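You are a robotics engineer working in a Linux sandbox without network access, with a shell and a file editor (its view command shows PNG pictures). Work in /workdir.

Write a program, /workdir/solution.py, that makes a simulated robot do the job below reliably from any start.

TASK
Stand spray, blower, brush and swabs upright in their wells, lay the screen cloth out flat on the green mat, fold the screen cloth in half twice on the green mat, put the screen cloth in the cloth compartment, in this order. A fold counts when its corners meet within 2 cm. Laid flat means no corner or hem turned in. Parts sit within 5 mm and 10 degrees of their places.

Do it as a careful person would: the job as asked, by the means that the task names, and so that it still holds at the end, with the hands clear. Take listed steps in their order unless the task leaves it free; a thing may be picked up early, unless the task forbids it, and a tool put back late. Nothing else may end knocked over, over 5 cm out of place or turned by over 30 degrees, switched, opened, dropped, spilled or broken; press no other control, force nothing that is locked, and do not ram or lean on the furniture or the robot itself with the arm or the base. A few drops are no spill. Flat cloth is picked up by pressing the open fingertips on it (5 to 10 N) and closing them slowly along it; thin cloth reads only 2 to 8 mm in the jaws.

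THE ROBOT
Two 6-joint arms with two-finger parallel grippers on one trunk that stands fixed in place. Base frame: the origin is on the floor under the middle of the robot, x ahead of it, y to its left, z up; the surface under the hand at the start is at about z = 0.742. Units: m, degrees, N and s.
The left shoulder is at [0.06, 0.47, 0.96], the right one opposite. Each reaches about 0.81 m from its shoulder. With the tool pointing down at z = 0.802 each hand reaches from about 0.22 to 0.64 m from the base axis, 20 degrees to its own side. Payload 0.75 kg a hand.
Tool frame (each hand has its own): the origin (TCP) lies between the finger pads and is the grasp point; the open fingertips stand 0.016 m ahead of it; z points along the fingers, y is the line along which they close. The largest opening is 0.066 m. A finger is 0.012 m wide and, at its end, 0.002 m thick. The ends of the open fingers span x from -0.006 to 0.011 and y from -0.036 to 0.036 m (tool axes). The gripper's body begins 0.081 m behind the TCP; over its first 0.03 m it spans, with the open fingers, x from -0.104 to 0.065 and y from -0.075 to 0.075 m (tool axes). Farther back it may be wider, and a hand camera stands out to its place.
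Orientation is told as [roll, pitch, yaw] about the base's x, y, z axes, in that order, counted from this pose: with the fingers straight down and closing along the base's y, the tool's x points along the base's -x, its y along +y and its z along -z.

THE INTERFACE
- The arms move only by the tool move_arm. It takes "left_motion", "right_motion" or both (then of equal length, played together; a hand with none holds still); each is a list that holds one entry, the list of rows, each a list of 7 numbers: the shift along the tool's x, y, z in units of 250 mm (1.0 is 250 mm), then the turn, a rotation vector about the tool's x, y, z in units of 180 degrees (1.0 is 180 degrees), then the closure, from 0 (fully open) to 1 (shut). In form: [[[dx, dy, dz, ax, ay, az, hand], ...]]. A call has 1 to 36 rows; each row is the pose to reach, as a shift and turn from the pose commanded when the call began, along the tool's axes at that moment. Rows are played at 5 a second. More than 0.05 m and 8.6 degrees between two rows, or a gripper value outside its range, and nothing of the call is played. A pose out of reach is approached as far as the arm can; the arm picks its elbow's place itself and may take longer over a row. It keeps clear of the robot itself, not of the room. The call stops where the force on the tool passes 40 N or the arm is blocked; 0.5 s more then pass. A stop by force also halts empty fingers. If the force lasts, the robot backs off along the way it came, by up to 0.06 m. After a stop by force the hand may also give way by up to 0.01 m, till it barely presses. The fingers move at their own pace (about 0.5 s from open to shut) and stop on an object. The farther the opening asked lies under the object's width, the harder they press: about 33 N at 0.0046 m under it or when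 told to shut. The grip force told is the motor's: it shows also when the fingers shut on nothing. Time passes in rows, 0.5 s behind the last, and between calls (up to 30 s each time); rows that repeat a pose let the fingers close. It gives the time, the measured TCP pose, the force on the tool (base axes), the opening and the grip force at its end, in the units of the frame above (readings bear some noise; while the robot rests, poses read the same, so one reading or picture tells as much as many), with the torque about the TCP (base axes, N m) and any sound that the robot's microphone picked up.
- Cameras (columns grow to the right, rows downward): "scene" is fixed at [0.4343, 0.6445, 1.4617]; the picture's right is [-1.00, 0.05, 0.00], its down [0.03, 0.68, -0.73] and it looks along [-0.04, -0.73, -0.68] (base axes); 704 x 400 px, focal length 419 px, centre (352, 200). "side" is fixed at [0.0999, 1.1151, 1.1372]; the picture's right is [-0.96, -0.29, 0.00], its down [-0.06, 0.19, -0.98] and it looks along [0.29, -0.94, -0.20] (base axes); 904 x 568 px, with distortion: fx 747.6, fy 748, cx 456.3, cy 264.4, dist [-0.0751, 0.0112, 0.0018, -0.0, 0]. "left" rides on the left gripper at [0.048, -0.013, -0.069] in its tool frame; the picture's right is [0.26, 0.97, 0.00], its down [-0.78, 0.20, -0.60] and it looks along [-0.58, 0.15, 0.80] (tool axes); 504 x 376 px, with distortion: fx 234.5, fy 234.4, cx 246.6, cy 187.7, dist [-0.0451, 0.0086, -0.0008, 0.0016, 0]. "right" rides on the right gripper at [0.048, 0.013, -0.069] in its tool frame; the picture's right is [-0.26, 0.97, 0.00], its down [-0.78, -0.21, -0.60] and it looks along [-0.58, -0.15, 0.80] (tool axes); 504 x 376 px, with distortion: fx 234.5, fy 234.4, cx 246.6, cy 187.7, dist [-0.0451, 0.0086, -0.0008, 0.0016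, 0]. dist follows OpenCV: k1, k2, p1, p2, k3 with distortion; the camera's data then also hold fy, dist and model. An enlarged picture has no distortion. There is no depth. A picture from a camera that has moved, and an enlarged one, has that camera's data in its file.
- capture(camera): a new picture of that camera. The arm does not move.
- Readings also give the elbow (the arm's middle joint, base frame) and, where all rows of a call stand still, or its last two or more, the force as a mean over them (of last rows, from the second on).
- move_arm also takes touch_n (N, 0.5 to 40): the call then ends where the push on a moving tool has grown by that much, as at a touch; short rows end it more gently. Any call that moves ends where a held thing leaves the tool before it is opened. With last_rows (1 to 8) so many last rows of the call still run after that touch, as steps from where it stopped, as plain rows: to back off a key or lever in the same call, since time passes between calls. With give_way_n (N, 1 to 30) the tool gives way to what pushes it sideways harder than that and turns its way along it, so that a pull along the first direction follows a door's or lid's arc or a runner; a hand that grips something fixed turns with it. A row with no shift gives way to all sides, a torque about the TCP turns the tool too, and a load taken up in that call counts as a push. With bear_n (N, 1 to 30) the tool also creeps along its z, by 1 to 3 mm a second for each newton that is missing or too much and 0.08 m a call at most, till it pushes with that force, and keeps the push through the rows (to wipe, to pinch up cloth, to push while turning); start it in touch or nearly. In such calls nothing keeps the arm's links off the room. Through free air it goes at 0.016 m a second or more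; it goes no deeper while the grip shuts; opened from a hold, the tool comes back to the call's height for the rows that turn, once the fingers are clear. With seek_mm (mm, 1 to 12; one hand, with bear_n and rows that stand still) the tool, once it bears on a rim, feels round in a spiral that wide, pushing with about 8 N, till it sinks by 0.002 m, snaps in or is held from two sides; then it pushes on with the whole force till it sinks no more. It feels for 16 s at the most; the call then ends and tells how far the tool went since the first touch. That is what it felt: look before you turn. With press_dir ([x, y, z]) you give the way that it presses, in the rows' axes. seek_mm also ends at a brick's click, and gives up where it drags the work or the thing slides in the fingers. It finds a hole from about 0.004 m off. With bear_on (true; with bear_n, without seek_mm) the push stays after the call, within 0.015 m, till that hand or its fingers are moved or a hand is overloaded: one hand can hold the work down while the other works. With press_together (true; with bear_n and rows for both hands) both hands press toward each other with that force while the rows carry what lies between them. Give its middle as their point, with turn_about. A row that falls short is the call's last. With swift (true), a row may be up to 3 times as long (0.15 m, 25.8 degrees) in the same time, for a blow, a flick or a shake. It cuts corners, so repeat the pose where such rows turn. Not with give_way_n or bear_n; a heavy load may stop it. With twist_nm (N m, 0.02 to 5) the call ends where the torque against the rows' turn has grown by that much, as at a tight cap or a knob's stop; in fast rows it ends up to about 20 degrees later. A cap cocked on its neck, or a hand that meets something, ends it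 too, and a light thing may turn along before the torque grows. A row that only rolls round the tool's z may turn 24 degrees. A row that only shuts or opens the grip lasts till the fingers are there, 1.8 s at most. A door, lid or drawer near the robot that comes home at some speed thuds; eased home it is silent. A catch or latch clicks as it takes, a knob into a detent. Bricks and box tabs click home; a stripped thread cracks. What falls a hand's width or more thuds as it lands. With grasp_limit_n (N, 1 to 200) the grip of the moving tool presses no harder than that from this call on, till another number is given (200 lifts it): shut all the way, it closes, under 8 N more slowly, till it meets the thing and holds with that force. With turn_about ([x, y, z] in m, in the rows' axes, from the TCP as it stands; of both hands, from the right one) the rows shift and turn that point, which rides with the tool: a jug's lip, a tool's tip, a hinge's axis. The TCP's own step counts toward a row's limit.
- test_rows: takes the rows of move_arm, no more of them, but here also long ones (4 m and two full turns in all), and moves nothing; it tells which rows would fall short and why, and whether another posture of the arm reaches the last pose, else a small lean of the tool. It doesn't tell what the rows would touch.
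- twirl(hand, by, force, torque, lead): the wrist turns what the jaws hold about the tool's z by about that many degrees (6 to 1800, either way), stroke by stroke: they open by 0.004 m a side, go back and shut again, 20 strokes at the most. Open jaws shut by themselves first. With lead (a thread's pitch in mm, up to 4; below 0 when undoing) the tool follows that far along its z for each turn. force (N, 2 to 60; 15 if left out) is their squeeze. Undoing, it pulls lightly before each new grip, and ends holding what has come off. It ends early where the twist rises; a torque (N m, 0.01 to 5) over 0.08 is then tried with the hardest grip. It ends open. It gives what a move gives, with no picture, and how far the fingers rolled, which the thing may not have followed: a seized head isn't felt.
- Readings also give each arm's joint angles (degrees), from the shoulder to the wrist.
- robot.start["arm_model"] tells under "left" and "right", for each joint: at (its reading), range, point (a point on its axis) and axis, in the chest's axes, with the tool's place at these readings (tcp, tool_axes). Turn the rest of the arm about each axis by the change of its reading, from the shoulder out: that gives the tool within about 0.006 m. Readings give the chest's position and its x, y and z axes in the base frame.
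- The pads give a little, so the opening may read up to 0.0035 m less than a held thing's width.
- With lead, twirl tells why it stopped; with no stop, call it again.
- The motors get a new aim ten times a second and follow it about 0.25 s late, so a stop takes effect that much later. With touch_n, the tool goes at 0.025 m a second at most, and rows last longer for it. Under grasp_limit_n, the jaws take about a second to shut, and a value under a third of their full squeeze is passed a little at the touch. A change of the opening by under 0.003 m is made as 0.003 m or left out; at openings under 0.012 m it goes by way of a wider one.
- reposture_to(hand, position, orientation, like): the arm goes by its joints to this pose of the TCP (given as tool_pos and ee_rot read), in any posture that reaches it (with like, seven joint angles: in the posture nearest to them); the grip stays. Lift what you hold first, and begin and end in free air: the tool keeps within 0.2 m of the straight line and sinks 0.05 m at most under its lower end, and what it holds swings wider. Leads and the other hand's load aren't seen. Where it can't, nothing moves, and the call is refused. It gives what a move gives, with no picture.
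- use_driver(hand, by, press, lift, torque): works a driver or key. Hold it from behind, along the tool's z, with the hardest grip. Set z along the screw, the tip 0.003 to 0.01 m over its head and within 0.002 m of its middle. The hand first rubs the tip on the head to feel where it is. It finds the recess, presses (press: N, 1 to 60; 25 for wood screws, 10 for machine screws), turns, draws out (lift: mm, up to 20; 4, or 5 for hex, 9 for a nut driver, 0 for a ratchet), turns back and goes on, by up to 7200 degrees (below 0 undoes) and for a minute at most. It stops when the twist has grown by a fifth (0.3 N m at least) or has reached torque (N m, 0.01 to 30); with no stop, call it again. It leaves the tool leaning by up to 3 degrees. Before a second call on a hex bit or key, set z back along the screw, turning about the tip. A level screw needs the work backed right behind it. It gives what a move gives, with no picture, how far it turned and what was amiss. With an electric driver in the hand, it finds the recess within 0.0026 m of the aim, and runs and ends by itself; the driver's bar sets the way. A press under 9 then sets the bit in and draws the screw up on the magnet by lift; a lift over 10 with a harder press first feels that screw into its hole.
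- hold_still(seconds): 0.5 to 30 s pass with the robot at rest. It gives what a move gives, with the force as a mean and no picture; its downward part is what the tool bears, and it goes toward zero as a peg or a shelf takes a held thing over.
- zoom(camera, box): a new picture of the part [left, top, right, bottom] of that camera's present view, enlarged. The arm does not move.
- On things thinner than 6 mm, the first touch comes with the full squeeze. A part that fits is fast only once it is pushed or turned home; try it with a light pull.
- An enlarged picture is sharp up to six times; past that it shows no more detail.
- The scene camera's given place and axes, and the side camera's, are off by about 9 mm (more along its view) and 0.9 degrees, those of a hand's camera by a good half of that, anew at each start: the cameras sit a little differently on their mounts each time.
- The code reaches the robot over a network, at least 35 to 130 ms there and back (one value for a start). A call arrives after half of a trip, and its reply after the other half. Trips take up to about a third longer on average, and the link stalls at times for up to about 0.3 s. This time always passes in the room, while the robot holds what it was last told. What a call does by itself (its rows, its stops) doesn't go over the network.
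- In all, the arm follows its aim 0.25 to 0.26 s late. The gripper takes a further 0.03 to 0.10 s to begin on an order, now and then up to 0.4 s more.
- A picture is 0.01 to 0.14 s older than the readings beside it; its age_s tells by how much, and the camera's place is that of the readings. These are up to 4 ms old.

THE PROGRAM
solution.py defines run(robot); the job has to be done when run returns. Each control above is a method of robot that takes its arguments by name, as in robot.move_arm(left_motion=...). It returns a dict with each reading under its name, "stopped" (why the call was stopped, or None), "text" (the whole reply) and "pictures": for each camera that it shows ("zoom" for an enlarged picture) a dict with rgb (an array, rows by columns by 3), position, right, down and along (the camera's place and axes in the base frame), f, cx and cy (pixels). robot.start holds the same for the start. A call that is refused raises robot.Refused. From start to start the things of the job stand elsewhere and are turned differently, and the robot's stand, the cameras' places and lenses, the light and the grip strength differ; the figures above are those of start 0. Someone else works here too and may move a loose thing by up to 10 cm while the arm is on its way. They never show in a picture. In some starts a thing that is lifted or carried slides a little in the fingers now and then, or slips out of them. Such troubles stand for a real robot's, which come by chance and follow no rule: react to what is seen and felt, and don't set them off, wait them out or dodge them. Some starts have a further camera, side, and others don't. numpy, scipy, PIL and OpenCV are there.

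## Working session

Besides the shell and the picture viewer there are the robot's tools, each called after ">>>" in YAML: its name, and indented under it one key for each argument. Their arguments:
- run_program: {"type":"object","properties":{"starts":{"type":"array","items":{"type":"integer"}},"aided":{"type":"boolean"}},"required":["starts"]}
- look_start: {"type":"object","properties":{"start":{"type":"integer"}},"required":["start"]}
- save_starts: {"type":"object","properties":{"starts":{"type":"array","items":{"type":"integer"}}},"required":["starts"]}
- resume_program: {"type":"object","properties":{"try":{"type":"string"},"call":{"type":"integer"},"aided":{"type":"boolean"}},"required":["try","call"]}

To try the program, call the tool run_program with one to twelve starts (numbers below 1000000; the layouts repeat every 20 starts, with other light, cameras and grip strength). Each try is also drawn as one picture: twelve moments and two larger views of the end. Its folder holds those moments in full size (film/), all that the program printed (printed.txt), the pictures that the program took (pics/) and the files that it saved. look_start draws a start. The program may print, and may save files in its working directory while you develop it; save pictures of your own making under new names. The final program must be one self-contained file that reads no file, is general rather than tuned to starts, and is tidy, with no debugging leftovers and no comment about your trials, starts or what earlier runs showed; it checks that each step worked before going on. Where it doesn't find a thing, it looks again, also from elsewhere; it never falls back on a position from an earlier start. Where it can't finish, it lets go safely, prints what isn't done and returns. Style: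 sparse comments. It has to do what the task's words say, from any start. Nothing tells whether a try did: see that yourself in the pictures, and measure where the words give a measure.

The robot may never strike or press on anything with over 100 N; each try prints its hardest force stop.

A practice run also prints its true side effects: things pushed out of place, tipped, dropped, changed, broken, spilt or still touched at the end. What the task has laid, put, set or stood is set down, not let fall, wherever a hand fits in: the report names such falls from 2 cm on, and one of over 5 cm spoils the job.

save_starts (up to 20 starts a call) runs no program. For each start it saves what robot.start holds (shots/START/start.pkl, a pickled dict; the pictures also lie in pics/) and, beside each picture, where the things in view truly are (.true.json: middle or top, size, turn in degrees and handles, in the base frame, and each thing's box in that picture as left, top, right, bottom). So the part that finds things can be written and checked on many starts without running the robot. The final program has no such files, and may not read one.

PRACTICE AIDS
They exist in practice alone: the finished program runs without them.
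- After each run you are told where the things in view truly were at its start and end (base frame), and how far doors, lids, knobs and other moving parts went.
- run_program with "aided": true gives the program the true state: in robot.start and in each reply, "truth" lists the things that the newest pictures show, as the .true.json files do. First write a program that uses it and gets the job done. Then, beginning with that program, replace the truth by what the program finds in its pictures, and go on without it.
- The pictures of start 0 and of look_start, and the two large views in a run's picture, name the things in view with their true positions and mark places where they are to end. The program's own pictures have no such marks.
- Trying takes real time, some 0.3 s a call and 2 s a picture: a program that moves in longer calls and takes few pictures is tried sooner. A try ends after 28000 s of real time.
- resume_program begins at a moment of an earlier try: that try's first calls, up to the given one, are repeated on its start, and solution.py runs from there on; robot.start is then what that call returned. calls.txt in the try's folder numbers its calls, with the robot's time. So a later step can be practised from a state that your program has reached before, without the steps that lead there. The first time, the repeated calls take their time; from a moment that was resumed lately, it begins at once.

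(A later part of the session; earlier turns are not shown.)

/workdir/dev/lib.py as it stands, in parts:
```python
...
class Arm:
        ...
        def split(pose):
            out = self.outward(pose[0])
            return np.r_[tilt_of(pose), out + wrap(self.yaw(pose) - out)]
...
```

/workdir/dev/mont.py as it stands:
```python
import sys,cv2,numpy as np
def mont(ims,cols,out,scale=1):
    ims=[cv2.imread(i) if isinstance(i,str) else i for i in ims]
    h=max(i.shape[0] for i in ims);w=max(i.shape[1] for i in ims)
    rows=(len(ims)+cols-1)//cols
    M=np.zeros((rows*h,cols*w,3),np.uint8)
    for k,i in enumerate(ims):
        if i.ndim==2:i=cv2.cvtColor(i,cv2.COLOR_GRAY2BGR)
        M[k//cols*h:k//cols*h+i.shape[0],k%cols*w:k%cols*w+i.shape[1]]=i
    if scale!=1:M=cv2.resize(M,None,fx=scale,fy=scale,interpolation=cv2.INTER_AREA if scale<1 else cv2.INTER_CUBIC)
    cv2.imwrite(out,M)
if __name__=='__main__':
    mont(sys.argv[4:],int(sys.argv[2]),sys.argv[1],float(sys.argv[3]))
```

>>> run_program:
  starts: [0,1,2,3,7,8,12,13,17]
  aided: true

```text
start 0: the program ran to its end; ended at 193 s after 110 calls; force stops 0; side effects: none; picture: runs/011_start0/film.png
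truly, at the start (base frame, m): spray bottle middle [0.667, 0.201, 0.799], turned -78.0 degrees; air blower middle [0.616, 0.315, 0.802], turned 141.0 degrees; dust brush middle [0.564, 0.133, 0.795], turned -72.0 degrees; swab tube middle [0.46, 0.172, 0.784], turned -87.0 degrees; screen cloth middle [0.347, 0.143, 0.762], its own corners [[0.318, 0.245, 0.741], [0.346, 0.139, 0.741], [0.427, 0.106, 0.752], [0.297, 0.167, 0.741]], 21% lying open; green mat top [0.46, -0.12, 0.742], turned 90.0 degrees; cloth compartment top [0.386, -0.455, 0.744], turned -90.0 degrees; network lead middle [0.376, 0.45, 0.743]; network plug middle [0.512, 0.421, 0.747], turned -90.0 degrees; kit case middle [0.42, -0.455, 0.754], turned -90.0 degrees; network plug middle [0.512, 0.479, 0.747], turned -90.0 degrees; sound plug middle [0.513, 0.546, 0.745], turned -90.0 degrees; sound lead middle [0.376, 0.575, 0.743]
truly, at the end (base frame, m): spray bottle middle [0.667, 0.201, 0.799], turned -78.0 degrees; air blower middle [0.616, 0.315, 0.802], turned 141.0 degrees; dust brush middle [0.564, 0.133, 0.795], turned -72.0 degrees; swab tube middle [0.46, 0.172, 0.784], turned -87.0 degrees; screen cloth middle [0.377, -0.123, 0.757], its own corners [[0.425, -0.043, 0.748], [0.387, -0.306, 0.752], [0.392, -0.053, 0.745], [0.367, 0.034, 0.747]], 34% lying open; green mat top [0.46, -0.12, 0.742], turned 90.0 degrees; cloth compartment top [0.386, -0.455, 0.744], turned -90.0 degrees; kit case middle [0.42, -0.455, 0.754], turned -90.0 degrees

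start 1: the program ran to its end; ended at 272 s after 144 calls; force stops 0; side effects: none; picture: runs/011_start1/film.png
truly, at the start (base frame, m): spray bottle middle [0.466, 0.31, 0.799], turned -100.0 degrees; air blower middle [0.622, 0.128, 0.802], turned -150.0 degrees; dust brush middle [0.497, 0.107, 0.795], turned -90.0 degrees; swab tube middle [0.604, 0.2, 0.784], turned 38.0 degrees; screen cloth middle [0.379, 0.17, 0.76], its own corners [[0.34, 0.275, 0.741], [0.375, 0.176, 0.741], [0.485, 0.111, 0.741], [0.295, 0.144, 0.741]], 23% lying open; green mat top [0.46, -0.17, 0.742], turned 90.0 degrees; cloth compartment top [0.386, -0.505, 0.744], turned -90.0 degrees; video plug middle [0.51, 0.621, 0.746], turned -90.0 degrees; sound plug middle [0.513, 0.554, 0.745], turned -90.0 degrees; sound lead middle [0.376, 0.525, 0.743]; sound plug middle [0.513, 0.496, 0.745], turned -90.0 degrees; network plug middle [0.512, 0.429, 0.747], turned -90.0 degrees; network lead middle [0.376, 0.4, 0.743]
truly, at the end (base frame, m): spray bottle middle [0.466, 0.31, 0.799], turned -100.0 degrees; air blower middle [0.622, 0.128, 0.802], turned -150.0 degrees; dust brush middle [0.497, 0.107, 0.795], turned -90.0 degrees; swab tube middle [0.604, 0.2, 0.784], turned 38.0 degrees; screen cloth middle [0.424, -0.121, 0.745], its own corners [[0.302, 0.017, 0.743], [0.519, -0.017, 0.743], [0.575, -0.26, 0.743], [0.334, -0.271, 0.743]], 85% lying open; green mat top [0.46, -0.17, 0.742], turned 90.0 degrees; kit case middle [0.42, -0.505, 0.754], turned -90.0 degrees; network lead middle [0.376, 0.4, 0.743]

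start 2: the program ran to its end; ended at 270 s after 139 calls; force stops 0; side effects: none; picture: runs/011_start2/film.png
truly, at the start (base frame, m): spray bottle middle [0.622, 0.301, 0.799], turned -46.0 degrees; air blower middle [0.555, 0.181, 0.802], turned -169.0 degrees; dust brush middle [0.467, 0.151, 0.795], turned -76.0 degrees; swab tube middle [0.473, 0.258, 0.784], turned -111.0 degrees; screen cloth middle [0.406, 0.124, 0.761], its own corners [[0.362, 0.216, 0.741], [0.391, 0.118, 0.741], [0.504, 0.02, 0.743], [0.357, 0.138, 0.741]], 22% lying open; green mat top [0.46, -0.12, 0.742], turned 90.0 degrees; cloth compartment top [0.386, -0.455, 0.744], turned -90.0 degrees; sound lead middle [0.376, 0.575, 0.743]; video plug middle [0.511, 0.671, 0.746], turned -90.0 degrees; sound plug middle [0.513, 0.604, 0.745], turned -90.0 degrees; sound plug middle [0.513, 0.546, 0.745], turned -90.0 degrees; network lead middle [0.376, 0.45, 0.743]; kit case middle [0.42, -0.455, 0.754], turned -90.0 degrees; network plug middle [0.512, 0.479, 0.747], turned -90.0 degrees; network plug middle [0.512, 0.421, 0.747], turned -90.0 degrees
truly, at the end (base frame, m): spray bottle middle [0.622, 0.301, 0.799], turned -46.0 degrees; air blower middle [0.555, 0.181, 0.802], turned -169.0 degrees; dust brush middle [0.467, 0.151, 0.795], turned -76.0 degrees; swab tube middle [0.473, 0.258, 0.784], turned -111.0 degrees; screen cloth middle [0.4, -0.118, 0.753], its own corners [[0.403, -0.313, 0.747], [0.396, -0.069, 0.751], [0.392, 0.044, 0.745], [0.38, -0.056, 0.768]], 36% lying open; green mat top [0.46, -0.12, 0.742], turned 90.0 degrees; cloth compartment top [0.386, -0.455, 0.744], turned -90.0 degrees; kit case middle [0.42, -0.455,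 0.754], turned -90.0 degrees

start 3: the program ran to its end; ended at 233 s after 128 calls; force stops 0; side effects: none; picture: runs/011_start3/film.png
truly, at the start (base frame, m): spray bottle middle [0.587, 0.405, 0.799], turned 30.0 degrees; air blower middle [0.556, 0.249, 0.802], turned 142.0 degrees; dust brush middle [0.546, 0.136, 0.795], turned -71.0 degrees; swab tube middle [0.594, 0.329, 0.784], turned -126.0 degrees; screen cloth middle [0.371, 0.138, 0.762], its own corners [[0.395, 0.253, 0.744], [0.358, 0.152, 0.741], [0.444, 0.033, 0.743], [0.347, 0.194, 0.773]], 19% lying open; green mat top [0.46, -0.12, 0.742], turned 90.0 degrees; cloth compartment top [0.386, -0.455, 0.744], turned -90.0 degrees; network lead middle [0.376, 0.45, 0.743]; network plug middle [0.512, 0.421, 0.747], turned -90.0 degrees; kit case middle [0.42, -0.455, 0.754], turned -90.0 degrees; network plug middle [0.512, 0.479, 0.747], turned -90.0 degrees
truly, at the end (base frame, m): spray bottle middle [0.587, 0.405, 0.799], turned 30.0 degrees; air blower middle [0.556, 0.249, 0.802], turned 142.0 degrees; dust brush middle [0.546, 0.136, 0.795], turned -71.0 degrees; swab tube middle [0.594, 0.329, 0.784], turned -126.0 degrees; screen cloth middle [0.361, -0.112, 0.755], its own corners [[0.35, -0.085, 0.743], [0.305, 0.022, 0.743], [0.366, -0.174, 0.755], [0.374, -0.218, 0.743]], 29% lying open; green mat top [0.46, -0.12, 0.742], turned 90.0 degrees; cloth compartment top [0.386, -0.455, 0.744], turned -90.0 degrees; kit case middle [0.42, -0.455, 0.754], turned -90.0 degrees

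start 7: the program ran to its end; ended at 253 s after 130 calls; force stops 0; side effects: none; picture: runs/011_start7/film.png
truly, at the start (base frame, m): spray bottle middle [0.421, 0.344, 0.799], turned -60.0 degrees; air blower middle [0.539, 0.226, 0.802], turned 24.0 degrees; dust brush middle [0.641, 0.108, 0.795], turned -87.0 degrees; swab tube middle [0.662, 0.193, 0.784], turned 82.0 degrees; screen cloth middle [0.325, 0.168, 0.757], its own corners [[0.279, 0.258, 0.741], [0.33, 0.173, 0.741], [0.408, 0.109, 0.741], [0.229, 0.13, 0.741]], 26% lying open; green mat top [0.46, -0.12, 0.742], turned 90.0 degrees; cloth compartment top [0.386, -0.455, 0.744], turned -90.0 degrees; sound lead middle [0.376, 0.575, 0.743]; video plug middle [0.511, 0.671, 0.746], turned -90.0 degrees; sound plug middle [0.513, 0.604, 0.745], turned -90.0 degrees; sound plug middle [0.513, 0.546, 0.745], turned -90.0 degrees; network lead middle [0.376, 0.45, 0.743]; network plug middle [0.512, 0.479, 0.747], turned -90.0 degrees; network plug middle [0.512, 0.421, 0.747], turned -90.0 degrees; kit case middle [0.42, -0.455, 0.754], turned -90.0 degrees
truly, at the end (base frame, m): spray bottle middle [0.421, 0.344, 0.799], turned -60.0 degrees; air blower middle [0.539, 0.226, 0.802], turned 24.0 degrees; dust brush middle [0.641, 0.108, 0.795], turned -87.0 degrees; swab tube middle [0.662, 0.193, 0.784], turned 82.0 degrees; screen cloth middle [0.379, -0.105, 0.75], its own corners [[0.414, 0.056, 0.747], [0.352, -0.089, 0.748], [0.396, -0.288, 0.768], [0.369, -0.1, 0.743]], 43% lying open; green mat top [0.46, -0.12, 0.742], turned 90.0 degrees; cloth compartment top [0.386, -0.455, 0.744], turned -90.0 degrees; kit case middle [0.42, -0.455, 0.754], turned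 -90.0 degrees

start 8: the program ran to its end; ended at 297 s after 141 calls; force stops 0; side effects: none; picture: runs/011_start8/film.png
truly, at the start (base frame, m): spray bottle middle [0.529, 0.25, 0.799], turned 21.0 degrees; air blower middle [0.437, 0.358, 0.802], turned 87.0 degrees; dust brush middle [0.542, 0.117, 0.795], turned -76.0 degrees; swab tube middle [0.477, 0.109, 0.784], turned -175.0 degrees; screen cloth middle [0.305, 0.168, 0.761], its own corners [[0.322, 0.279, 0.745], [0.31, 0.159, 0.741], [0.4, 0.09, 0.741], [0.287, 0.235, 0.78]], 20% lying open; green mat top [0.46, -0.12, 0.742], turned 90.0 degrees; cloth compartment top [0.386, -0.455, 0.744], turned -90.0 degrees; sound lead middle [0.376, 0.575, 0.743]; video plug middle [0.511, 0.671, 0.746], turned -90.0 degrees; sound plug middle [0.513, 0.604, 0.745], turned -90.0 degrees; sound plug middle [0.513, 0.546, 0.745], turned -90.0 degrees; network lead middle [0.376, 0.45, 0.743]; network plug middle [0.512, 0.479, 0.747], turned -90.0 degrees; network plug middle [0.512, 0.421, 0.747], turned -90.0 degrees
truly, at the end (base frame, m): spray bottle middle [0.529, 0.25, 0.799], turned 21.0 degrees; air blower middle [0.437, 0.358, 0.802], turned 87.0 degrees; dust brush middle [0.542, 0.117, 0.795], turned -76.0 degrees; swab tube middle [0.477, 0.109, 0.784], turned -175.0 degrees; screen cloth middle [0.38, -0.079, 0.75], its own corners [[0.546, -0.122, 0.743], [0.28, -0.209, 0.75], [0.413, -0.034, 0.743], [0.391, 0.042, 0.745]], 53% lying open; green mat top [0.46, -0.12, 0.742], turned 90.0 degrees; cloth compartment top [0.386, -0.455, 0.744], turned -90.0 degrees; kit case middle [0.42, -0.455, 0.754], turned -90.0 degrees

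start 12: the program ran to its end; ended at 243 s after 123 calls; force stops 0; side effects: none; picture: runs/011_start12/film.png
truly, at the start (base frame, m): spray bottle middle [0.671, 0.18, 0.799], turned -5.0 degrees; air blower middle [0.531, 0.235, 0.802], turned -98.0 degrees; dust brush middle [0.54, 0.17, 0.795], turned -102.0 degrees; swab tube middle [0.41, 0.357, 0.784], turned 119.0 degrees; screen cloth middle [0.33, 0.152, 0.759], its own corners [[0.305, 0.256, 0.741], [0.335, 0.163, 0.741], [0.421, 0.034, 0.743], [0.272, 0.184, 0.772]], 20% lying open; green mat top [0.46, -0.12, 0.742], turned 90.0 degrees; cloth compartment top [0.386, -0.455, 0.744], turned -90.0 degrees; network lead middle [0.376, 0.45, 0.743]; network plug middle [0.512, 0.421, 0.747], turned -90.0 degrees
truly, at the end (base frame, m): spray bottle middle [0.671, 0.18, 0.799], turned -5.0 degrees; air blower middle [0.531, 0.235, 0.802], turned -98.0 degrees; dust brush middle [0.54, 0.17, 0.795], turned -102.0 degrees; swab tube middle [0.41, 0.357, 0.784], turned 119.0 degrees; screen cloth middle [0.404, -0.114, 0.756], its own corners [[0.364, -0.319, 0.744], [0.347, -0.061, 0.743], [0.382, 0.053, 0.743], [0.378, -0.107, 0.743]], 38% lying open; green mat top [0.46, -0.12, 0.742], turned 90.0 degrees; cloth compartment top [0.386, -0.455, 0.744], turned -90.0 degrees; kit case middle [0.42, -0.455, 0.754], turned -90.0 degrees

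start 13: the program ran to its end; ended at 221 s after 126 calls; force stops 0; side effects: none; picture: runs/011_start13/film.png
truly, at the start (base frame, m): spray bottle middle [0.575, 0.367, 0.799], turned -174.0 degrees; air blower middle [0.569, 0.264, 0.802], turned -134.0 degrees; dust brush middle [0.537, 0.126, 0.795], turned -93.0 degrees; swab tube middle [0.357, 0.33, 0.784], turned -75.0 degrees; screen cloth middle [0.361, 0.106, 0.761], its own corners [[0.341, 0.214, 0.741], [0.358, 0.12, 0.741], [0.45, -0.003, 0.743], [0.335, 0.171, 0.793]], 21% lying open; green mat top [0.46, -0.12, 0.742], turned 90.0 degrees; cloth compartment top [0.386, -0.455, 0.744], turned -90.0 degrees; sound lead middle [0.376, 0.575, 0.743]; video plug middle [0.511, 0.671, 0.746], turned -90.0 degrees; sound plug middle [0.513, 0.604, 0.745], turned -90.0 degrees; sound plug middle [0.513, 0.546, 0.745], turned -90.0 degrees; network lead middle [0.376, 0.45, 0.743]; network plug middle [0.512, 0.479, 0.747], turned -90.0 degrees; kit case middle [0.42, -0.455, 0.754], turned -90.0 degrees; network plug middle [0.512, 0.421, 0.747], turned -90.0 degrees
truly, at the end (base frame, m): spray bottle middle [0.575, 0.367, 0.799], turned -174.0 degrees; air blower middle [0.569, 0.264, 0.802], turned -134.0 degrees; dust brush middle [0.537, 0.126, 0.795], turned -93.0 degrees; swab tube middle [0.357, 0.33, 0.784], turned -75.0 degrees; screen cloth middle [0.38, -0.092, 0.752], its own corners [[0.31, 0.078, 0.768], [0.479, -0.026, 0.743], [0.389, -0.272, 0.743], [0.479, -0.13, 0.758]], 43% lying open; green mat top [0.46, -0.12, 0.742], turned 90.0 degrees; cloth compartment top [0.386, -0.455, 0.744], turned -90.0 degrees; kit case middle [0.42, -0.455,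 0.754], turned -90.0 degrees; network lead middle [0.376, 0.45, 0.743]

start 17: the program ran to its end; ended at 237 s after 127 calls; force stops 0; side effects: none; picture: runs/011_start17/film.png
truly, at the start (base frame, m): spray bottle middle [0.646, 0.205, 0.799], turned -66.0 degrees; air blower middle [0.552, 0.247, 0.802], turned -117.0 degrees; dust brush middle [0.5, 0.131, 0.795], turned -88.0 degrees; swab tube middle [0.588, 0.377, 0.784], turned 38.0 degrees; screen cloth middle [0.372, 0.136, 0.764], its own corners [[0.331, 0.237, 0.741], [0.36, 0.126, 0.741], [0.465, 0.096, 0.748], [0.306, 0.131, 0.741]], 18% lying open; green mat top [0.46, -0.12, 0.742], turned 90.0 degrees; cloth compartment top [0.386, -0.455, 0.744], turned -90.0 degrees; sound lead middle [0.376, 0.575, 0.743]; video plug middle [0.51, 0.671, 0.746], turned -90.0 degrees; sound plug middle [0.513, 0.604, 0.745], turned -90.0 degrees; sound plug middle [0.513, 0.546, 0.745], turned -90.0 degrees; network lead middle [0.376, 0.45, 0.743]; network plug middle [0.512, 0.479, 0.747], turned -90.0 degrees; network plug middle [0.512, 0.421, 0.747], turned -90.0 degrees
truly, at the end (base frame, m): spray bottle middle [0.646, 0.205, 0.799], turned -66.0 degrees; air blower middle [0.552, 0.247, 0.802], turned -117.0 degrees; dust brush middle [0.5, 0.131, 0.795], turned -88.0 degrees; swab tube middle [0.588, 0.377, 0.784], turned 38.0 degrees; screen cloth middle [0.438, -0.094, 0.749], its own corners [[0.334, -0.233, 0.743], [0.572, -0.186, 0.743], [0.583, 0.016, 0.747], [0.33, 0.043, 0.749]], 71% lying open; green mat top [0.46, -0.12, 0.742], turned 90.0 degrees; cloth compartment top [0.386, -0.455, 0.744], turned -90.0 degrees; kit case middle [0.42, -0.455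, 0.754], turned -90.0 degrees; network plug middle [0.512, 0.421, 0.747], turned -90.0 degrees
```

```bash
cd /workdir && for s in 0 1 17; do echo == $s; cut -c1-230 runs/011_start$s/log.txt; done
```

```text
== 0
CHECKPOINT cal call 49 time 70.4
[ 0.455 -0.117] [0.378 0.399] 0.06702165246378561
n01_look c 53 t 80.6 w 166 [[0.318, 0.245, 0.741], [0.346, 0.139, 0.741], [0.427, 0.106, 0.752], [0.297, 0.167, 0.741]] 0.21 [0.066, 0.066] ('area 0.140', [0.112, 0.171])
drawn right [0.274 0.118] 1.46
n02_kite c 63 t 106.1 w 256 [[0.358, -0.036, 0.743], [0.481, 0.035, 0.748], [0.401, -0.169, 0.743], [0.373, -0.298, 0.743]] 0.45 [0.066, 0.002] ('area 0.463', [0.172, 0.347])
n03_look c 70 t 113.1 w 274 [[0.358, -0.036, 0.743], [0.482, 0.035, 0.748], [0.401, -0.169, 0.743], [0.369, -0.303, 0.743]] 0.45 [0.066, 0.066] ('area 0.451', [0.167, 0.352])
corners [array([ 0.341, -0.03 ]), array([ 0.365, -0.299])] [np.float64(1.34), np.float64(0.93)] (0, 0)
lost
n04_look c 85 t 136.5 w 356 [[0.316, -0.04, 0.757], [0.481, 0.035, 0.748], [0.401, -0.169, 0.743], [0.375, -0.31, 0.753]] 0.47 [0.066, 0.066] ('area 0.466', [0.177, 0.357])
lost
n05_look c 97 t 161.8 w 503 [[0.315, -0.041, 0.758], [0.49, 0.041, 0.748], [0.401, -0.169, 0.743], [0.374, -0.31, 0.753]] 0.48 [0.066, 0.066] ('area 0.473', [0.178, 0.364])
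drawn right [0.486 0.044] 0.73
n06_kite c 108 t 190.2 w 551 [[0.425, -0.043, 0.748], [0.397, -0.292, 0.774], [0.392, -0.054, 0.746], [0.367, 0.034, 0.747]] 0.33 [0.066, 0.002] ('area 0.300', [0.156, 0.346])
Traceback (most recent call last):
  File "solution.py", line 1117, in run
    flatten(rig,mat); checkpoint('flat', rig, mat=mat)
    ~~~~~~~^^^^^^^^^
  File "solution.py", line 1036, in flatten
    raise GiveUp("the cloth could not be laid flat")
<run_path>.GiveUp: the cloth could not be laid flat

== 1
CHECKPOINT cal call 47 time 71.5
[ 0.462 -0.173] [0.377 0.396] -0.5344434638783199
n01_look c 55 t 84.5 w 231 [[0.34, 0.275, 0.741], [0.375, 0.176, 0.741], [0.485, 0.111, 0.741], [0.295, 0.144, 0.741]] 0.23 [0.0659, 0.0659] ('area 0.174', [0.181, 0.177])
drawn right [0.303 0.14 ] 0.9
n02_kite c 68 t 115.4 w 367 [[0.36, -0.093, 0.743], [0.436, 0.089, 0.741], [0.416, -0.147, 0.745], [0.4, -0.283, 0.744]] 0.53 [0.0659, 0.0022] ('area 0.535', [0.205, 0.327])
n03_hung c 78 t 139.7 w 475 [[0.611, -0.027, 0.941], [0.609, 0.02, 0.887], [0.626, -0.2, 0.802], [0.609, -0.271, 1.028]] 0.23 [0.0022, 0.0022] 
n04_laid c 82 t 146.1 w 509 [[0.385, -0.058, 0.757], [0.444, 0.022, 0.745], [0.55, -0.201, 0.743], [0.318, -0.272, 0.747]] 0.67 [0.0022, 0.0022] 
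n05_look c 88 t 154.3 w 537 [[0.386, -0.068, 0.754], [0.442, 0.023, 0.745], [0.55, -0.201, 0.743], [0.31, -0.274, 0.748]] 0.68 [0.0659, 0.0659] ('area 0.673', [0.252, 0.29])
corners [array([0.485, 0.032]), array([ 0.554, -0.206])] [np.float64(1.77), np.float64(0.12)] (90, 90)
n06_hung c 99 t 182.4 w 707 [[0.283, -0.015, 0.791], [0.25, -0.023, 1.04], [0.258, -0.272, 1.014], [0.268, -0.288, 0.81]] 0.09 [0.0025, 0.0022] 
n07_laid c 103 t 188.8 w 726 [[0.319, -0.029, 0.744], [0.561, -0.025, 0.751], [0.542, -0.267, 0.743], [0.361, -0.28, 0.743]] 0.77 [0.0025, 0.0022] 
n08_look c 109 t 196.1 w 745 [[0.318, -0.029, 0.745], [0.557, -0.021, 0.745], [0.54, -0.266, 0.743], [0.361, -0.28, 0.743]] 0.81 [0.0659, 0.0659] ('area 0.821', [0.269, 0.292])
corners [array([ 0.579, -0.   ]), array([ 0.584, -0.274])] [np.float64(2.09), np.float64(0.25)] (110, 90)
n09_hung c 119 t 222.9 w 796 [[0.255, -0.006, 0.813], [0.245, -0.024, 1.028], [0.247, -0.281, 1.013], [0.278, -0.292, 0.837]] 0.11 [0.0029, 0.0029] 
n10_laid c 123 t 229.3 w 815 [[0.334, -0.026, 0.747], [0.565, -0.026, 0.748], [0.537, -0.275, 0.743], [0.364, -0.295, 0.743]] 0.75 [0.0029, 0.0029] 
n11_look c 129 t 236.6 w 830 [[0.334, -0.025, 0.748], [0.562, -0.027, 0.743], [0.532, -0.273, 0.743], [0.364, -0.295, 0.743]] 0.78 [0.0659, 0.0659] ('area 0.791', [0.265, 0.292])
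corners [array([ 0.344, -0.041]), array([ 0.364, -0.295])] [np.float64(0.93), np.float64(0.2)] (90, 90)
   [134] move_arm stopped: stopped in row 5 (left hand): the held thing left the tool; the commanded pose is now the measured one
n12_hung c 138 t 256.7 w 875 [[0.604, -0.002, 1.024], [0.608, -0.027, 0.852], [0.612, -0.228, 0.797], [0.605, -0.267, 1.025]] 0.15 [0.0022, 0.0022] 
n13_laid c 142 t 262.9 w 895 [[0.3, 0.016, 0.748], [0.519, -0.017, 0.743], [0.575, -0.26, 0.743], [0.332, -0.272, 0.743]] 0.82 [0.0022, 0.0022] 
Traceback (most recent call last):
  File "solution.py", line 1117, in run
    flatten(rig,mat); checkpoint('flat', rig, mat=mat)
    ~~~~~~~^^^^^^^^^
  File "solution.py", line 1036, in flatten
    raise GiveUp("the cloth could not be laid flat")
<run_path>.GiveUp: the cloth could not be laid flat

== 17
CHECKPOINT cal call 49 time 72.4
[ 0.462 -0.116] [0.378 0.398] 0.3273473350667854
n01_look c 53 t 85.1 w 223 [[0.331, 0.237, 0.741], [0.36, 0.126, 0.741], [0.465, 0.096, 0.748], [0.306, 0.131, 0.741]] 0.18 [0.066, 0.066] ('area 0.124', [0.106, 0.194])
drawn right [0.388 0.055] 1.19
n02_kite c 63 t 113.2 w 404 [[0.349, -0.094, 0.743], [0.366, -0.116, 0.743], [0.432, -0.256, 0.743], [0.319, -0.246, 0.754]] 0.24 [0.066, 0.0043] ('area 0.143', [0.108, 0.219])
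n03_look c 74 t 127.2 w 458 [[0.349, -0.094, 0.743], [0.366, -0.116, 0.743], [0.435, -0.264, 0.743], [0.317, -0.24, 0.743]] 0.25 [0.066, 0.0655] ('area 0.218', [0.12, 0.219])
   [80] move_arm stopped: stopped in row 4 (right hand): the held thing left the tool; the commanded pose is now the measured one
drawn right [ 0.312 -0.103] 0.79
n04_kite c 85 t 154.8 w 665 [[0.423, -0.281, 0.745], [0.387, -0.129, 0.743], [0.392, -0.049, 0.748], [0.438, -0.039, 0.743]] 0.3 [0.066, 0.0024] ('area 0.244', [0.112, 0.275])
n05_look c 92 t 161.3 w 676 [[0.424, -0.282, 0.743], [0.387, -0.129, 0.743], [0.392, -0.049, 0.748], [0.438, -0.039, 0.743]] 0.31 [0.066, 0.066] ('area 0.272', [0.11, 0.278])
corners [array([ 0.347, -0.019]), array([ 0.423, -0.299])] [np.float64(0.89), np.float64(2.05)] (0, 0)
n06_hung c 102 t 191.7 w 763 [[0.619, -0.223, 0.984], [0.605, -0.194, 0.886], [0.592, 0.056, 0.903], [0.63, 0.034, 0.988]] 0.19 [0.0019, 0.0016] 
n07_laid c 106 t 197.8 w 783 [[0.361, -0.23, 0.749], [0.43, -0.199, 0.751], [0.434, 0.056, 0.758], [0.406, 0.012, 0.75]] 0.41 [0.0019, 0.0016] 
n08_look c 112 t 204.1 w 795 [[0.368, -0.233, 0.749], [0.431, -0.199, 0.752], [0.436, 0.056, 0.757], [0.407, 0.012, 0.748]] 0.42 [0.066, 0.066] ('area 0.404', [0.166, 0.286])
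corners [array([0.446, 0.059]), array([ 0.435, -0.194])] [np.float64(0.27), np.float64(0.73)] (0, 0)
n09_hung c 121 t 227.3 w 835 [[0.289, -0.236, 0.812], [0.267, -0.179, 1.027], [0.267, 0.002, 1.03], [0.245, 0.031, 0.79]] 0.2 [0.0019, 0.0022] 
n10_laid c 125 t 233.6 w 849 [[0.334, -0.233, 0.743], [0.573, -0.184, 0.743], [0.575, 0.007, 0.753], [0.33, 0.043, 0.749]] 0.66 [0.0019, 0.0022] 
Traceback (most recent call last):
  File "solution.py", line 1117, in run
    flatten(rig,mat); checkpoint('flat', rig, mat=mat)
    ~~~~~~~^^^^^^^^^
  File "solution.py", line 1036, in flatten
    raise GiveUp("the cloth could not be laid flat")
<run_path>.GiveUp: the cloth could not be laid flat
```

```bash
cd /workdir && cat > dev/sheet.py <<'E'
import sys,glob,cv2,numpy as np
# sheet.py out cols height globs...
out,cols,h=sys.argv[1],int(sys.argv[2]),int(sys.argv[3]); ims=[]
for g in sys.argv[4:]:
    for f in sorted(glob.glob(g)):
        im=cv2.imread(f); w=int(h*1.2); k=h/im.shape[0]; im=cv2.resize(im,None,fx=k,fy=k,interpolation=cv2.INTER_AREA)[:h]
        if im.shape[1]>w: c=(im.shape[1]-w)//2; im=im[:,c:c+w]
        t=np.zeros((h,w,3),np.uint8); t[:im.shape[0],:im.shape[1]]=im
        p=f.split('/'); cv2.putText(t,p[-2].split('_')[-1][5:]+' '+p[-1][:-4],(3,h-5),0,.45,(255,255,255),1); ims.append(t)
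while len(ims)%cols: ims.append(ims[0]*0)
cv2.imwrite(out,np.vstack([np.hstack(ims[i:i+cols]) for i in range(0,len(ims),cols)]))
E
python3 dev/sheet.py tmp/m1.png 5 300 'runs/011_start1/n*.png' 'runs/011_start17/n0[2789]*.png' 'runs/011_start17/n1*.png' 'runs/011_start0/n0[24]*.png'
```

```text
(no output)
```

View /workdir/tmp/m1.png

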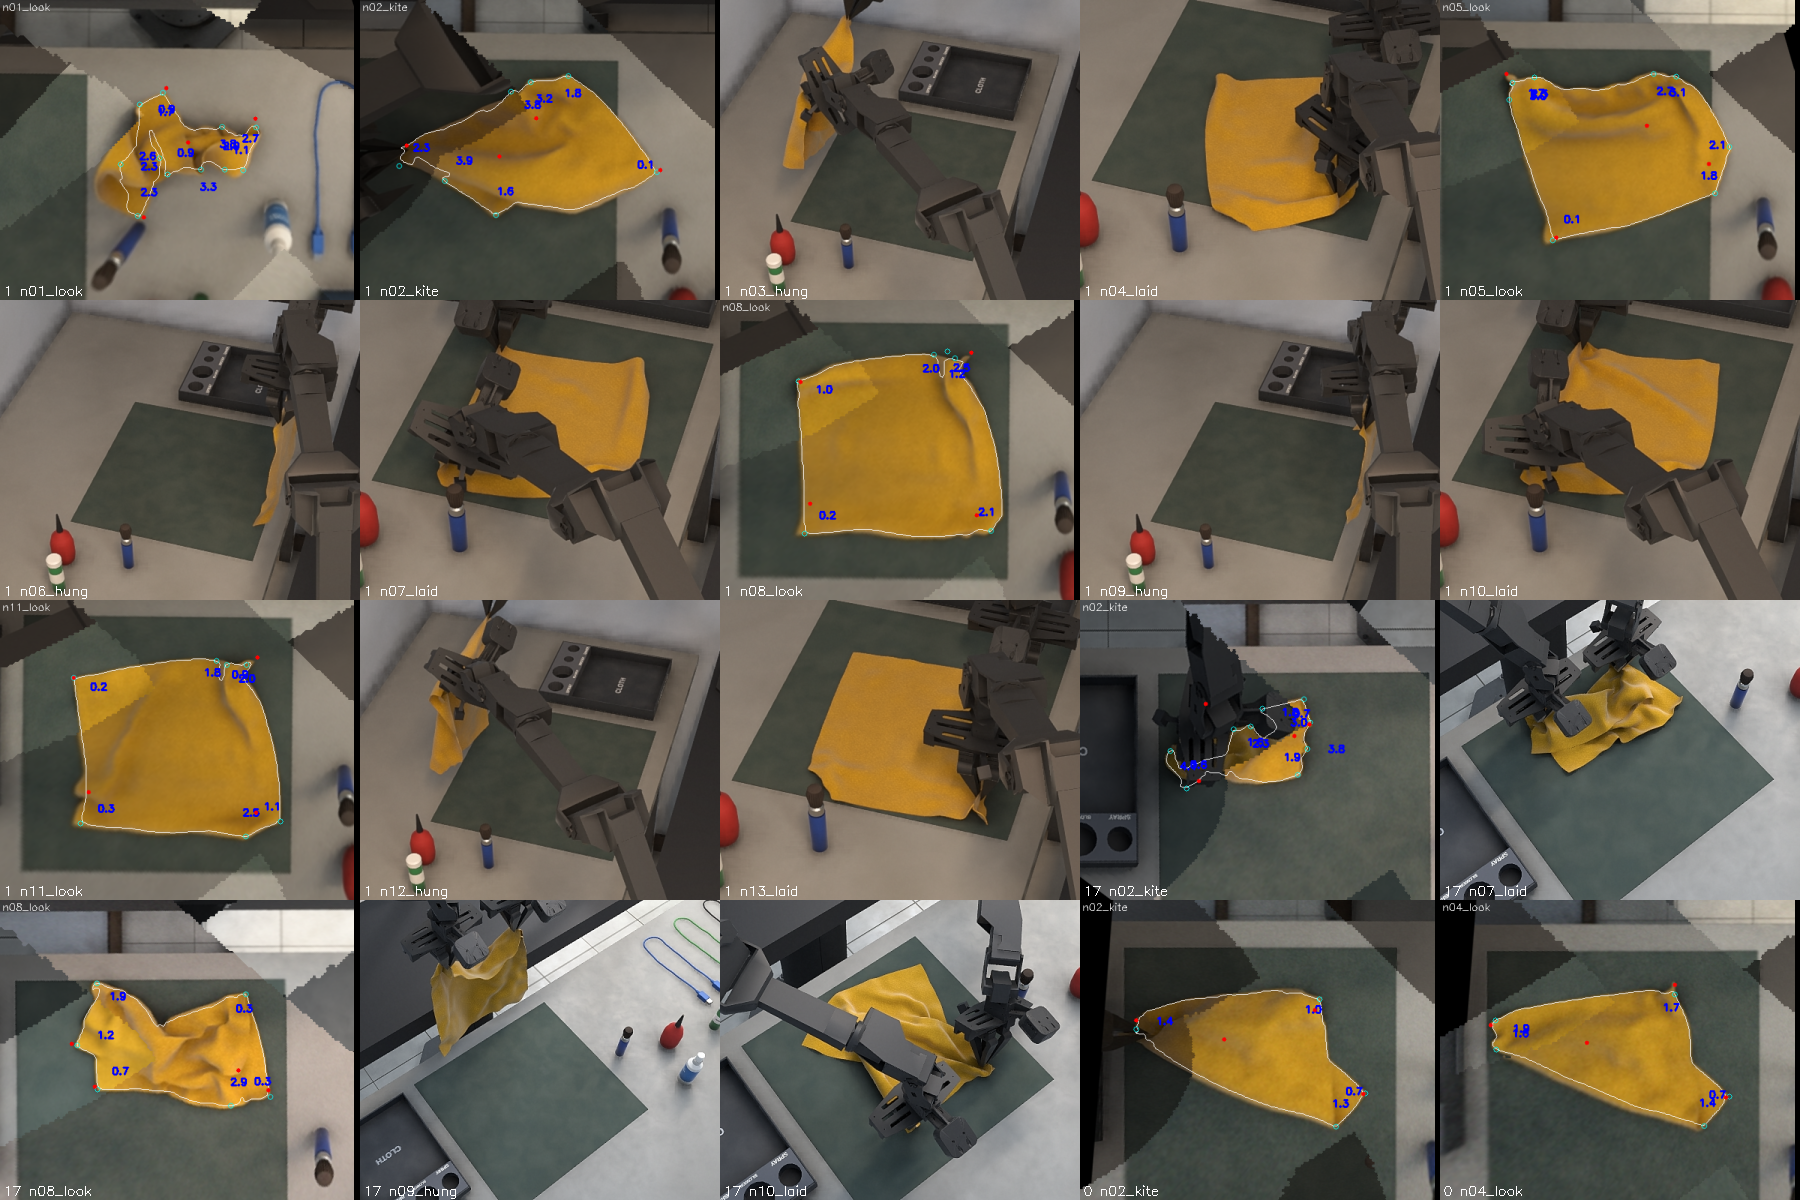

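```bash
cd /workdir && python3 dev/sheet.py tmp/m1.png 6 250 'runs/011_start2/n*[ke].png' 'runs/011_start8/n*[ke].png' 'runs/011_start7/n*[ke].png' 'runs/011_start12/n*[ke].png' 'runs/011_start3/n*[ke].png' ; for s in 2 8 7 12 3 13; do echo == $s; grep -v "^n\|^ *File\|^ *~\|flatten\|raise\|Trace\|GiveUp\|CHECK" runs/011_start$s/log.txt | sed 's/np.float64//g; s/array//g' | cut -c1-110; done
```

```text
== 2
[ 0.456 -0.122] [0.379 0.4  ] -0.2732222646543983
drawn right [0.407 0.039] 1.11
drawn right [ 0.418 -0.105] 1.01
drawn right [0.394 0.056] 1.78
drawn right [0.457 0.   ] 1.24

== 8
[ 0.459 -0.12 ] [0.378 0.398] -0.3343572369859876
drawn right [0.342 0.077] 1.52
drawn right [ 0.397 -0.002] 1.51
drawn right [0.437 0.009] 0.67
corners [([0.318, 0.071]), ([ 0.307, -0.227])] [(1.69), (1.28)] (0, 0)

== 7
[ 0.459 -0.115] [0.379 0.4  ] 0.4015452434442982
   [60] move_arm stopped: stopped in row 4 (right hand): the held thing left the tool; the commanded pose is n
drawn right [0.355 0.04 ] 0.56
drawn right [0.324 0.007] 1.14
drawn right [ 0.568 -0.174] 2.37
drawn right [0.324 0.017] 0.66

== 12
[ 0.453 -0.117] [0.378 0.399] 0.3265059080059788
drawn right [0.418 0.032] 2.02
drawn right [0.39  0.055] 0.67
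lost
drawn right [0.405 0.039] 3.54
drawn right [0.307 0.009] 1.75

== 3
[ 0.46  -0.122] [0.379 0.4  ] -0.2641771437229321
lost
drawn right [0.318 0.159] 1.01
corners [([0.426, 0.032]), ([ 0.343, -0.206])] [(0.33), (1.63)] (0, 0)
corners [([0.297, 0.04 ]), ([ 0.299, -0.196])] [(0.93), (0.62)] (0, 0)

== 13
[ 0.461 -0.117] [0.378 0.399] 0.2264947861715936
   [60] move_arm stopped: stopped in row 4 (right hand): the held thing left the tool; the commanded pose is n
lost
drawn right [ 0.394 -0.005] 1.35
corners [([ 0.377, -0.036]), ([ 0.382, -0.328])] [(0.83), (1.04)] (90, 90)
corners [([0.321, 0.05 ]), ([ 0.317, -0.247])] [(1.57), (1.16)] (90, 90)
```

View /workdir/tmp/m1.png

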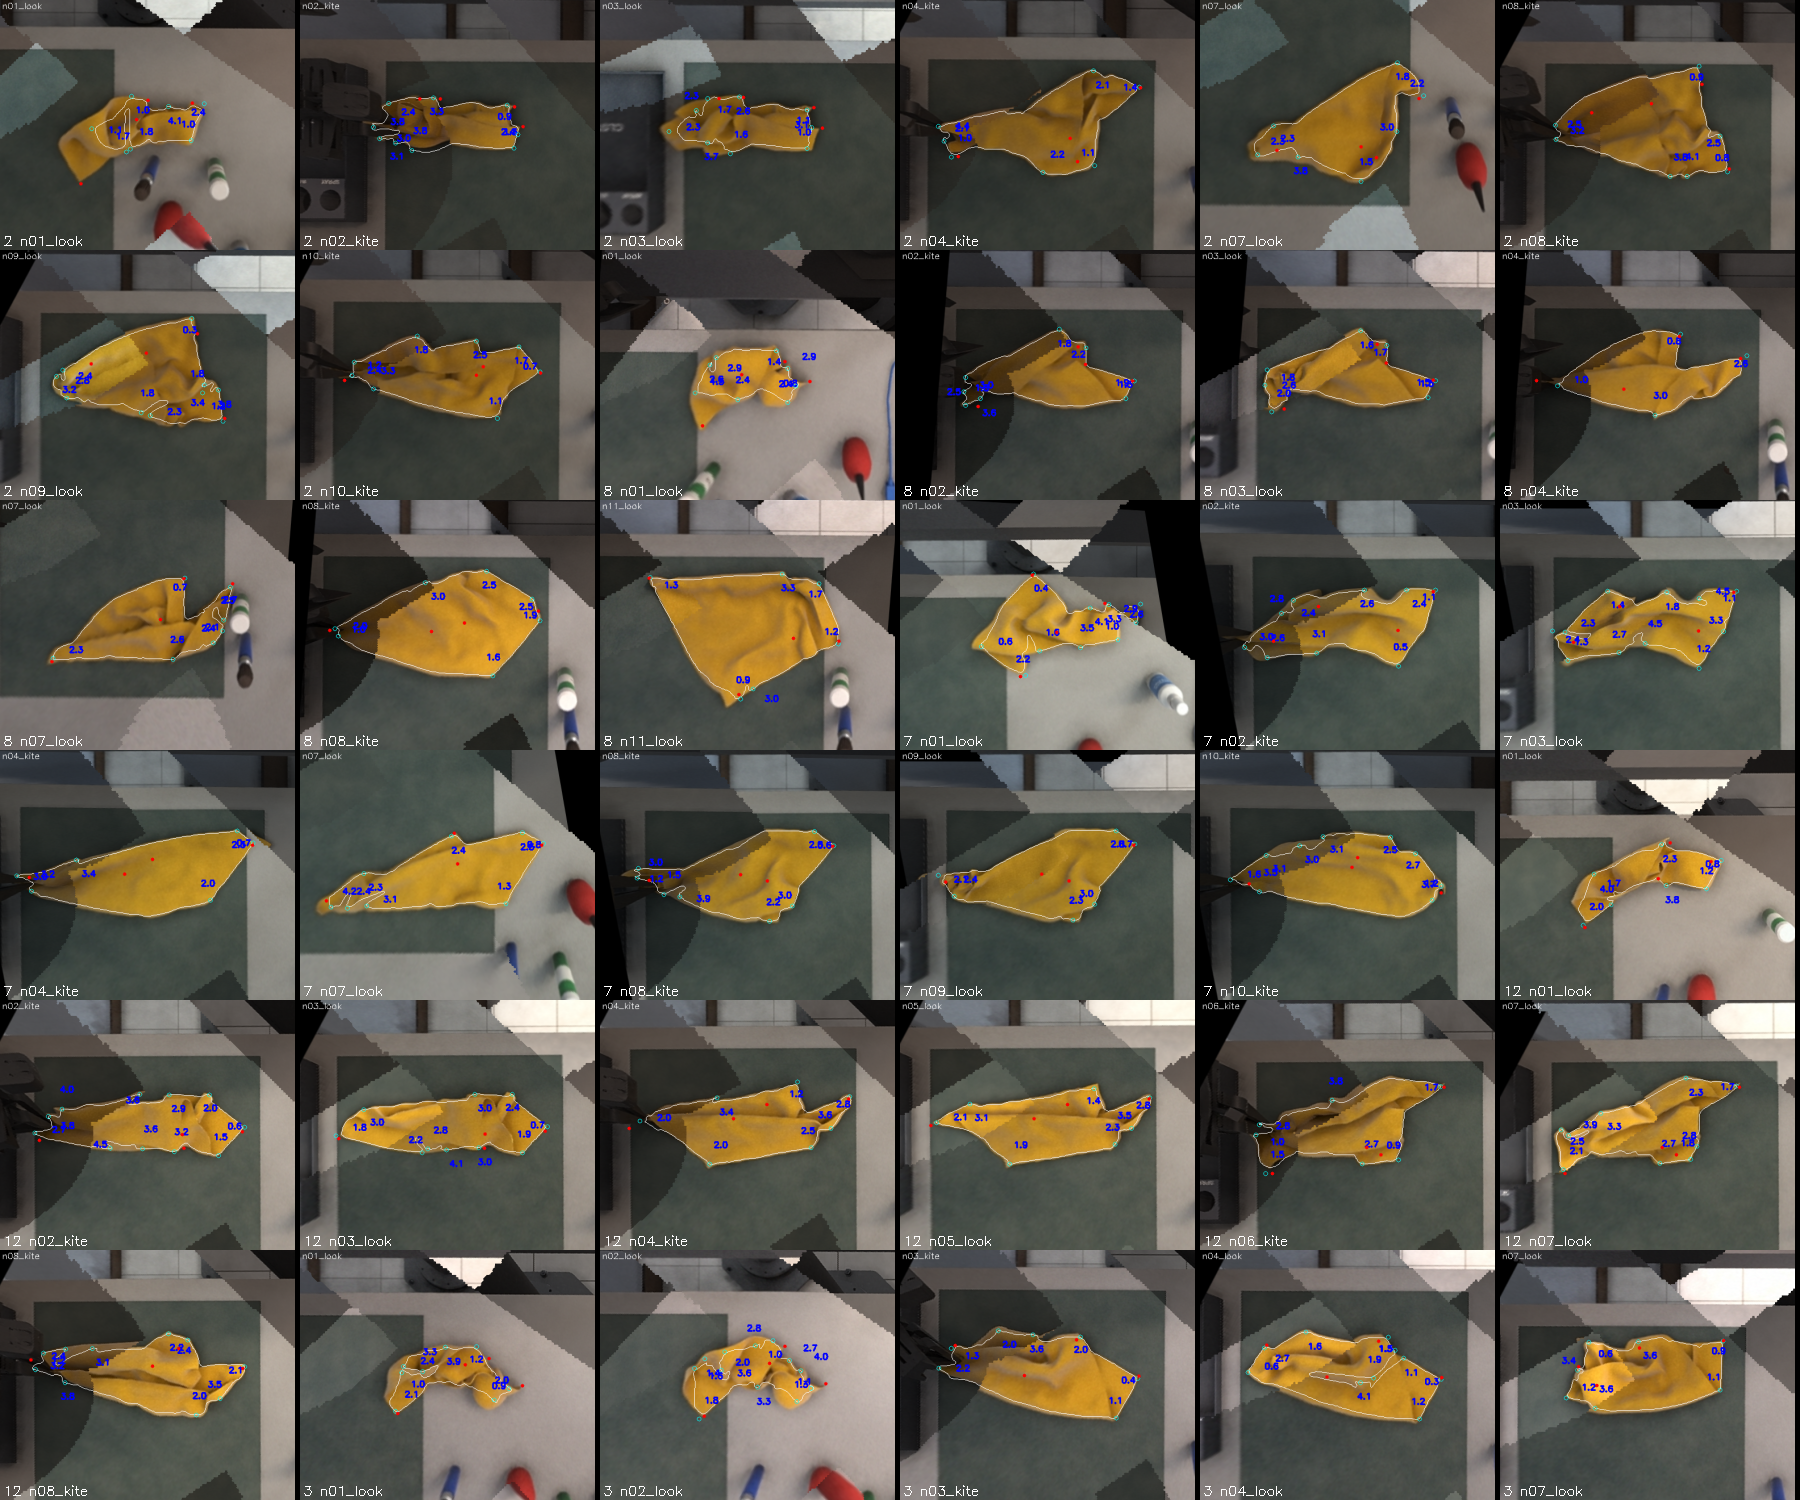

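```bash
cd /workdir && python3 dev/mont.py tmp/m1.png 3 0.9 runs/011_start1/n{07,13,12}*.png runs/011_start17/n{06,09,10}*.png runs/011_start8/n{09,10}*.png runs/011_start13/n0[89]*hung.png 2>&1 | tail -1; ls runs/011_start13 runs/011_start8 | grep png | tr '\n' ' '; grep -h "^n" runs/011_start13/log.txt | cut -c1-190
```

```text
film.png n01_look.png n02_look.png n03_kite.png n04_look.png n05_hung.png n06_laid.png n07_look.png n08_hung.png n09_laid.png film.png n01_look.png n02_kite.png n03_look.png n04_kite.png n05_hung.png n06_laid.png n07_look.png n08_kite.png n09_hung.png n10_laid.png n11_look.png n12_hung.png n13_laid.png n01_look c 51 t 81.6 w 162 [[0.341, 0.214, 0.741], [0.358, 0.12, 0.741], [0.45, -0.003, 0.743], [0.335, 0.171, 0.793]] 0.21 [0.0661, 0.0661] ('area 0.170', [0.099, 0.238])
n02_look c 71 t 116.4 w 247 [[0.342, 0.215, 0.741], [0.358, 0.12, 0.741], [0.461, 0.006, 0.743], [0.335, 0.171, 0.794]] 0.21 [0.0661, 0.0661] ('area 0.112', [0.083, 0.212])
n03_kite c 80 t 139.9 w 453 [[0.377, -0.038, 0.743], [0.337, -0.12, 0.743], [0.388, -0.284, 0.743], [0.449, -0.146, 0.743]] 0.31 [0.0661, 0.0015] ('area 0.303', [0.147, 0.264])
n04_look c 87 t 147.2 w 468 [[0.377, -0.038, 0.743], [0.337, -0.12, 0.743], [0.384, -0.289, 0.743], [0.449, -0.146, 0.743]] 0.33 [0.0661, 0.0661] ('area 0.299', [0.144, 0.277])
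n05_hung c 98 t 173.8 w 545 [[0.607, 0.054, 1.037], [0.564, -0.127, 0.871], [0.595, -0.231, 0.977], [0.618, -0.165, 0.911]] 0.2 [0.0023, 0.003] 
n06_laid c 102 t 179.9 w 566 [[0.338, 0.05, 0.765], [0.437, -0.122, 0.743], [0.37, -0.229, 0.743], [0.425, -0.166, 0.754]] 0.29 [0.0023, 0.0034] 
n07_look c 110 t 189.2 w 582 [[0.335, 0.056, 0.752], [0.437, -0.122, 0.743], [0.378, -0.23, 0.743], [0.426, -0.165, 0.754]] 0.3 [0.0661, 0.0657] ('area 0.267', [0.141, 0.299])
n08_hung c 120 t 210.4 w 632 [[0.595, 0.078, 1.043], [0.617, -0.022, 0.884], [0.633, -0.25, 0.959], [0.639, -0.127, 0.9]] 0.2 [0.0034, 0.0019] 
n09_laid c 124 t 216.6 w 649 [[0.322, 0.07, 0.779], [0.479, -0.026, 0.743], [0.389, -0.272, 0.743], [0.478, -0.13, 0.758]] 0.42 [0.003, 0.0015] 
```

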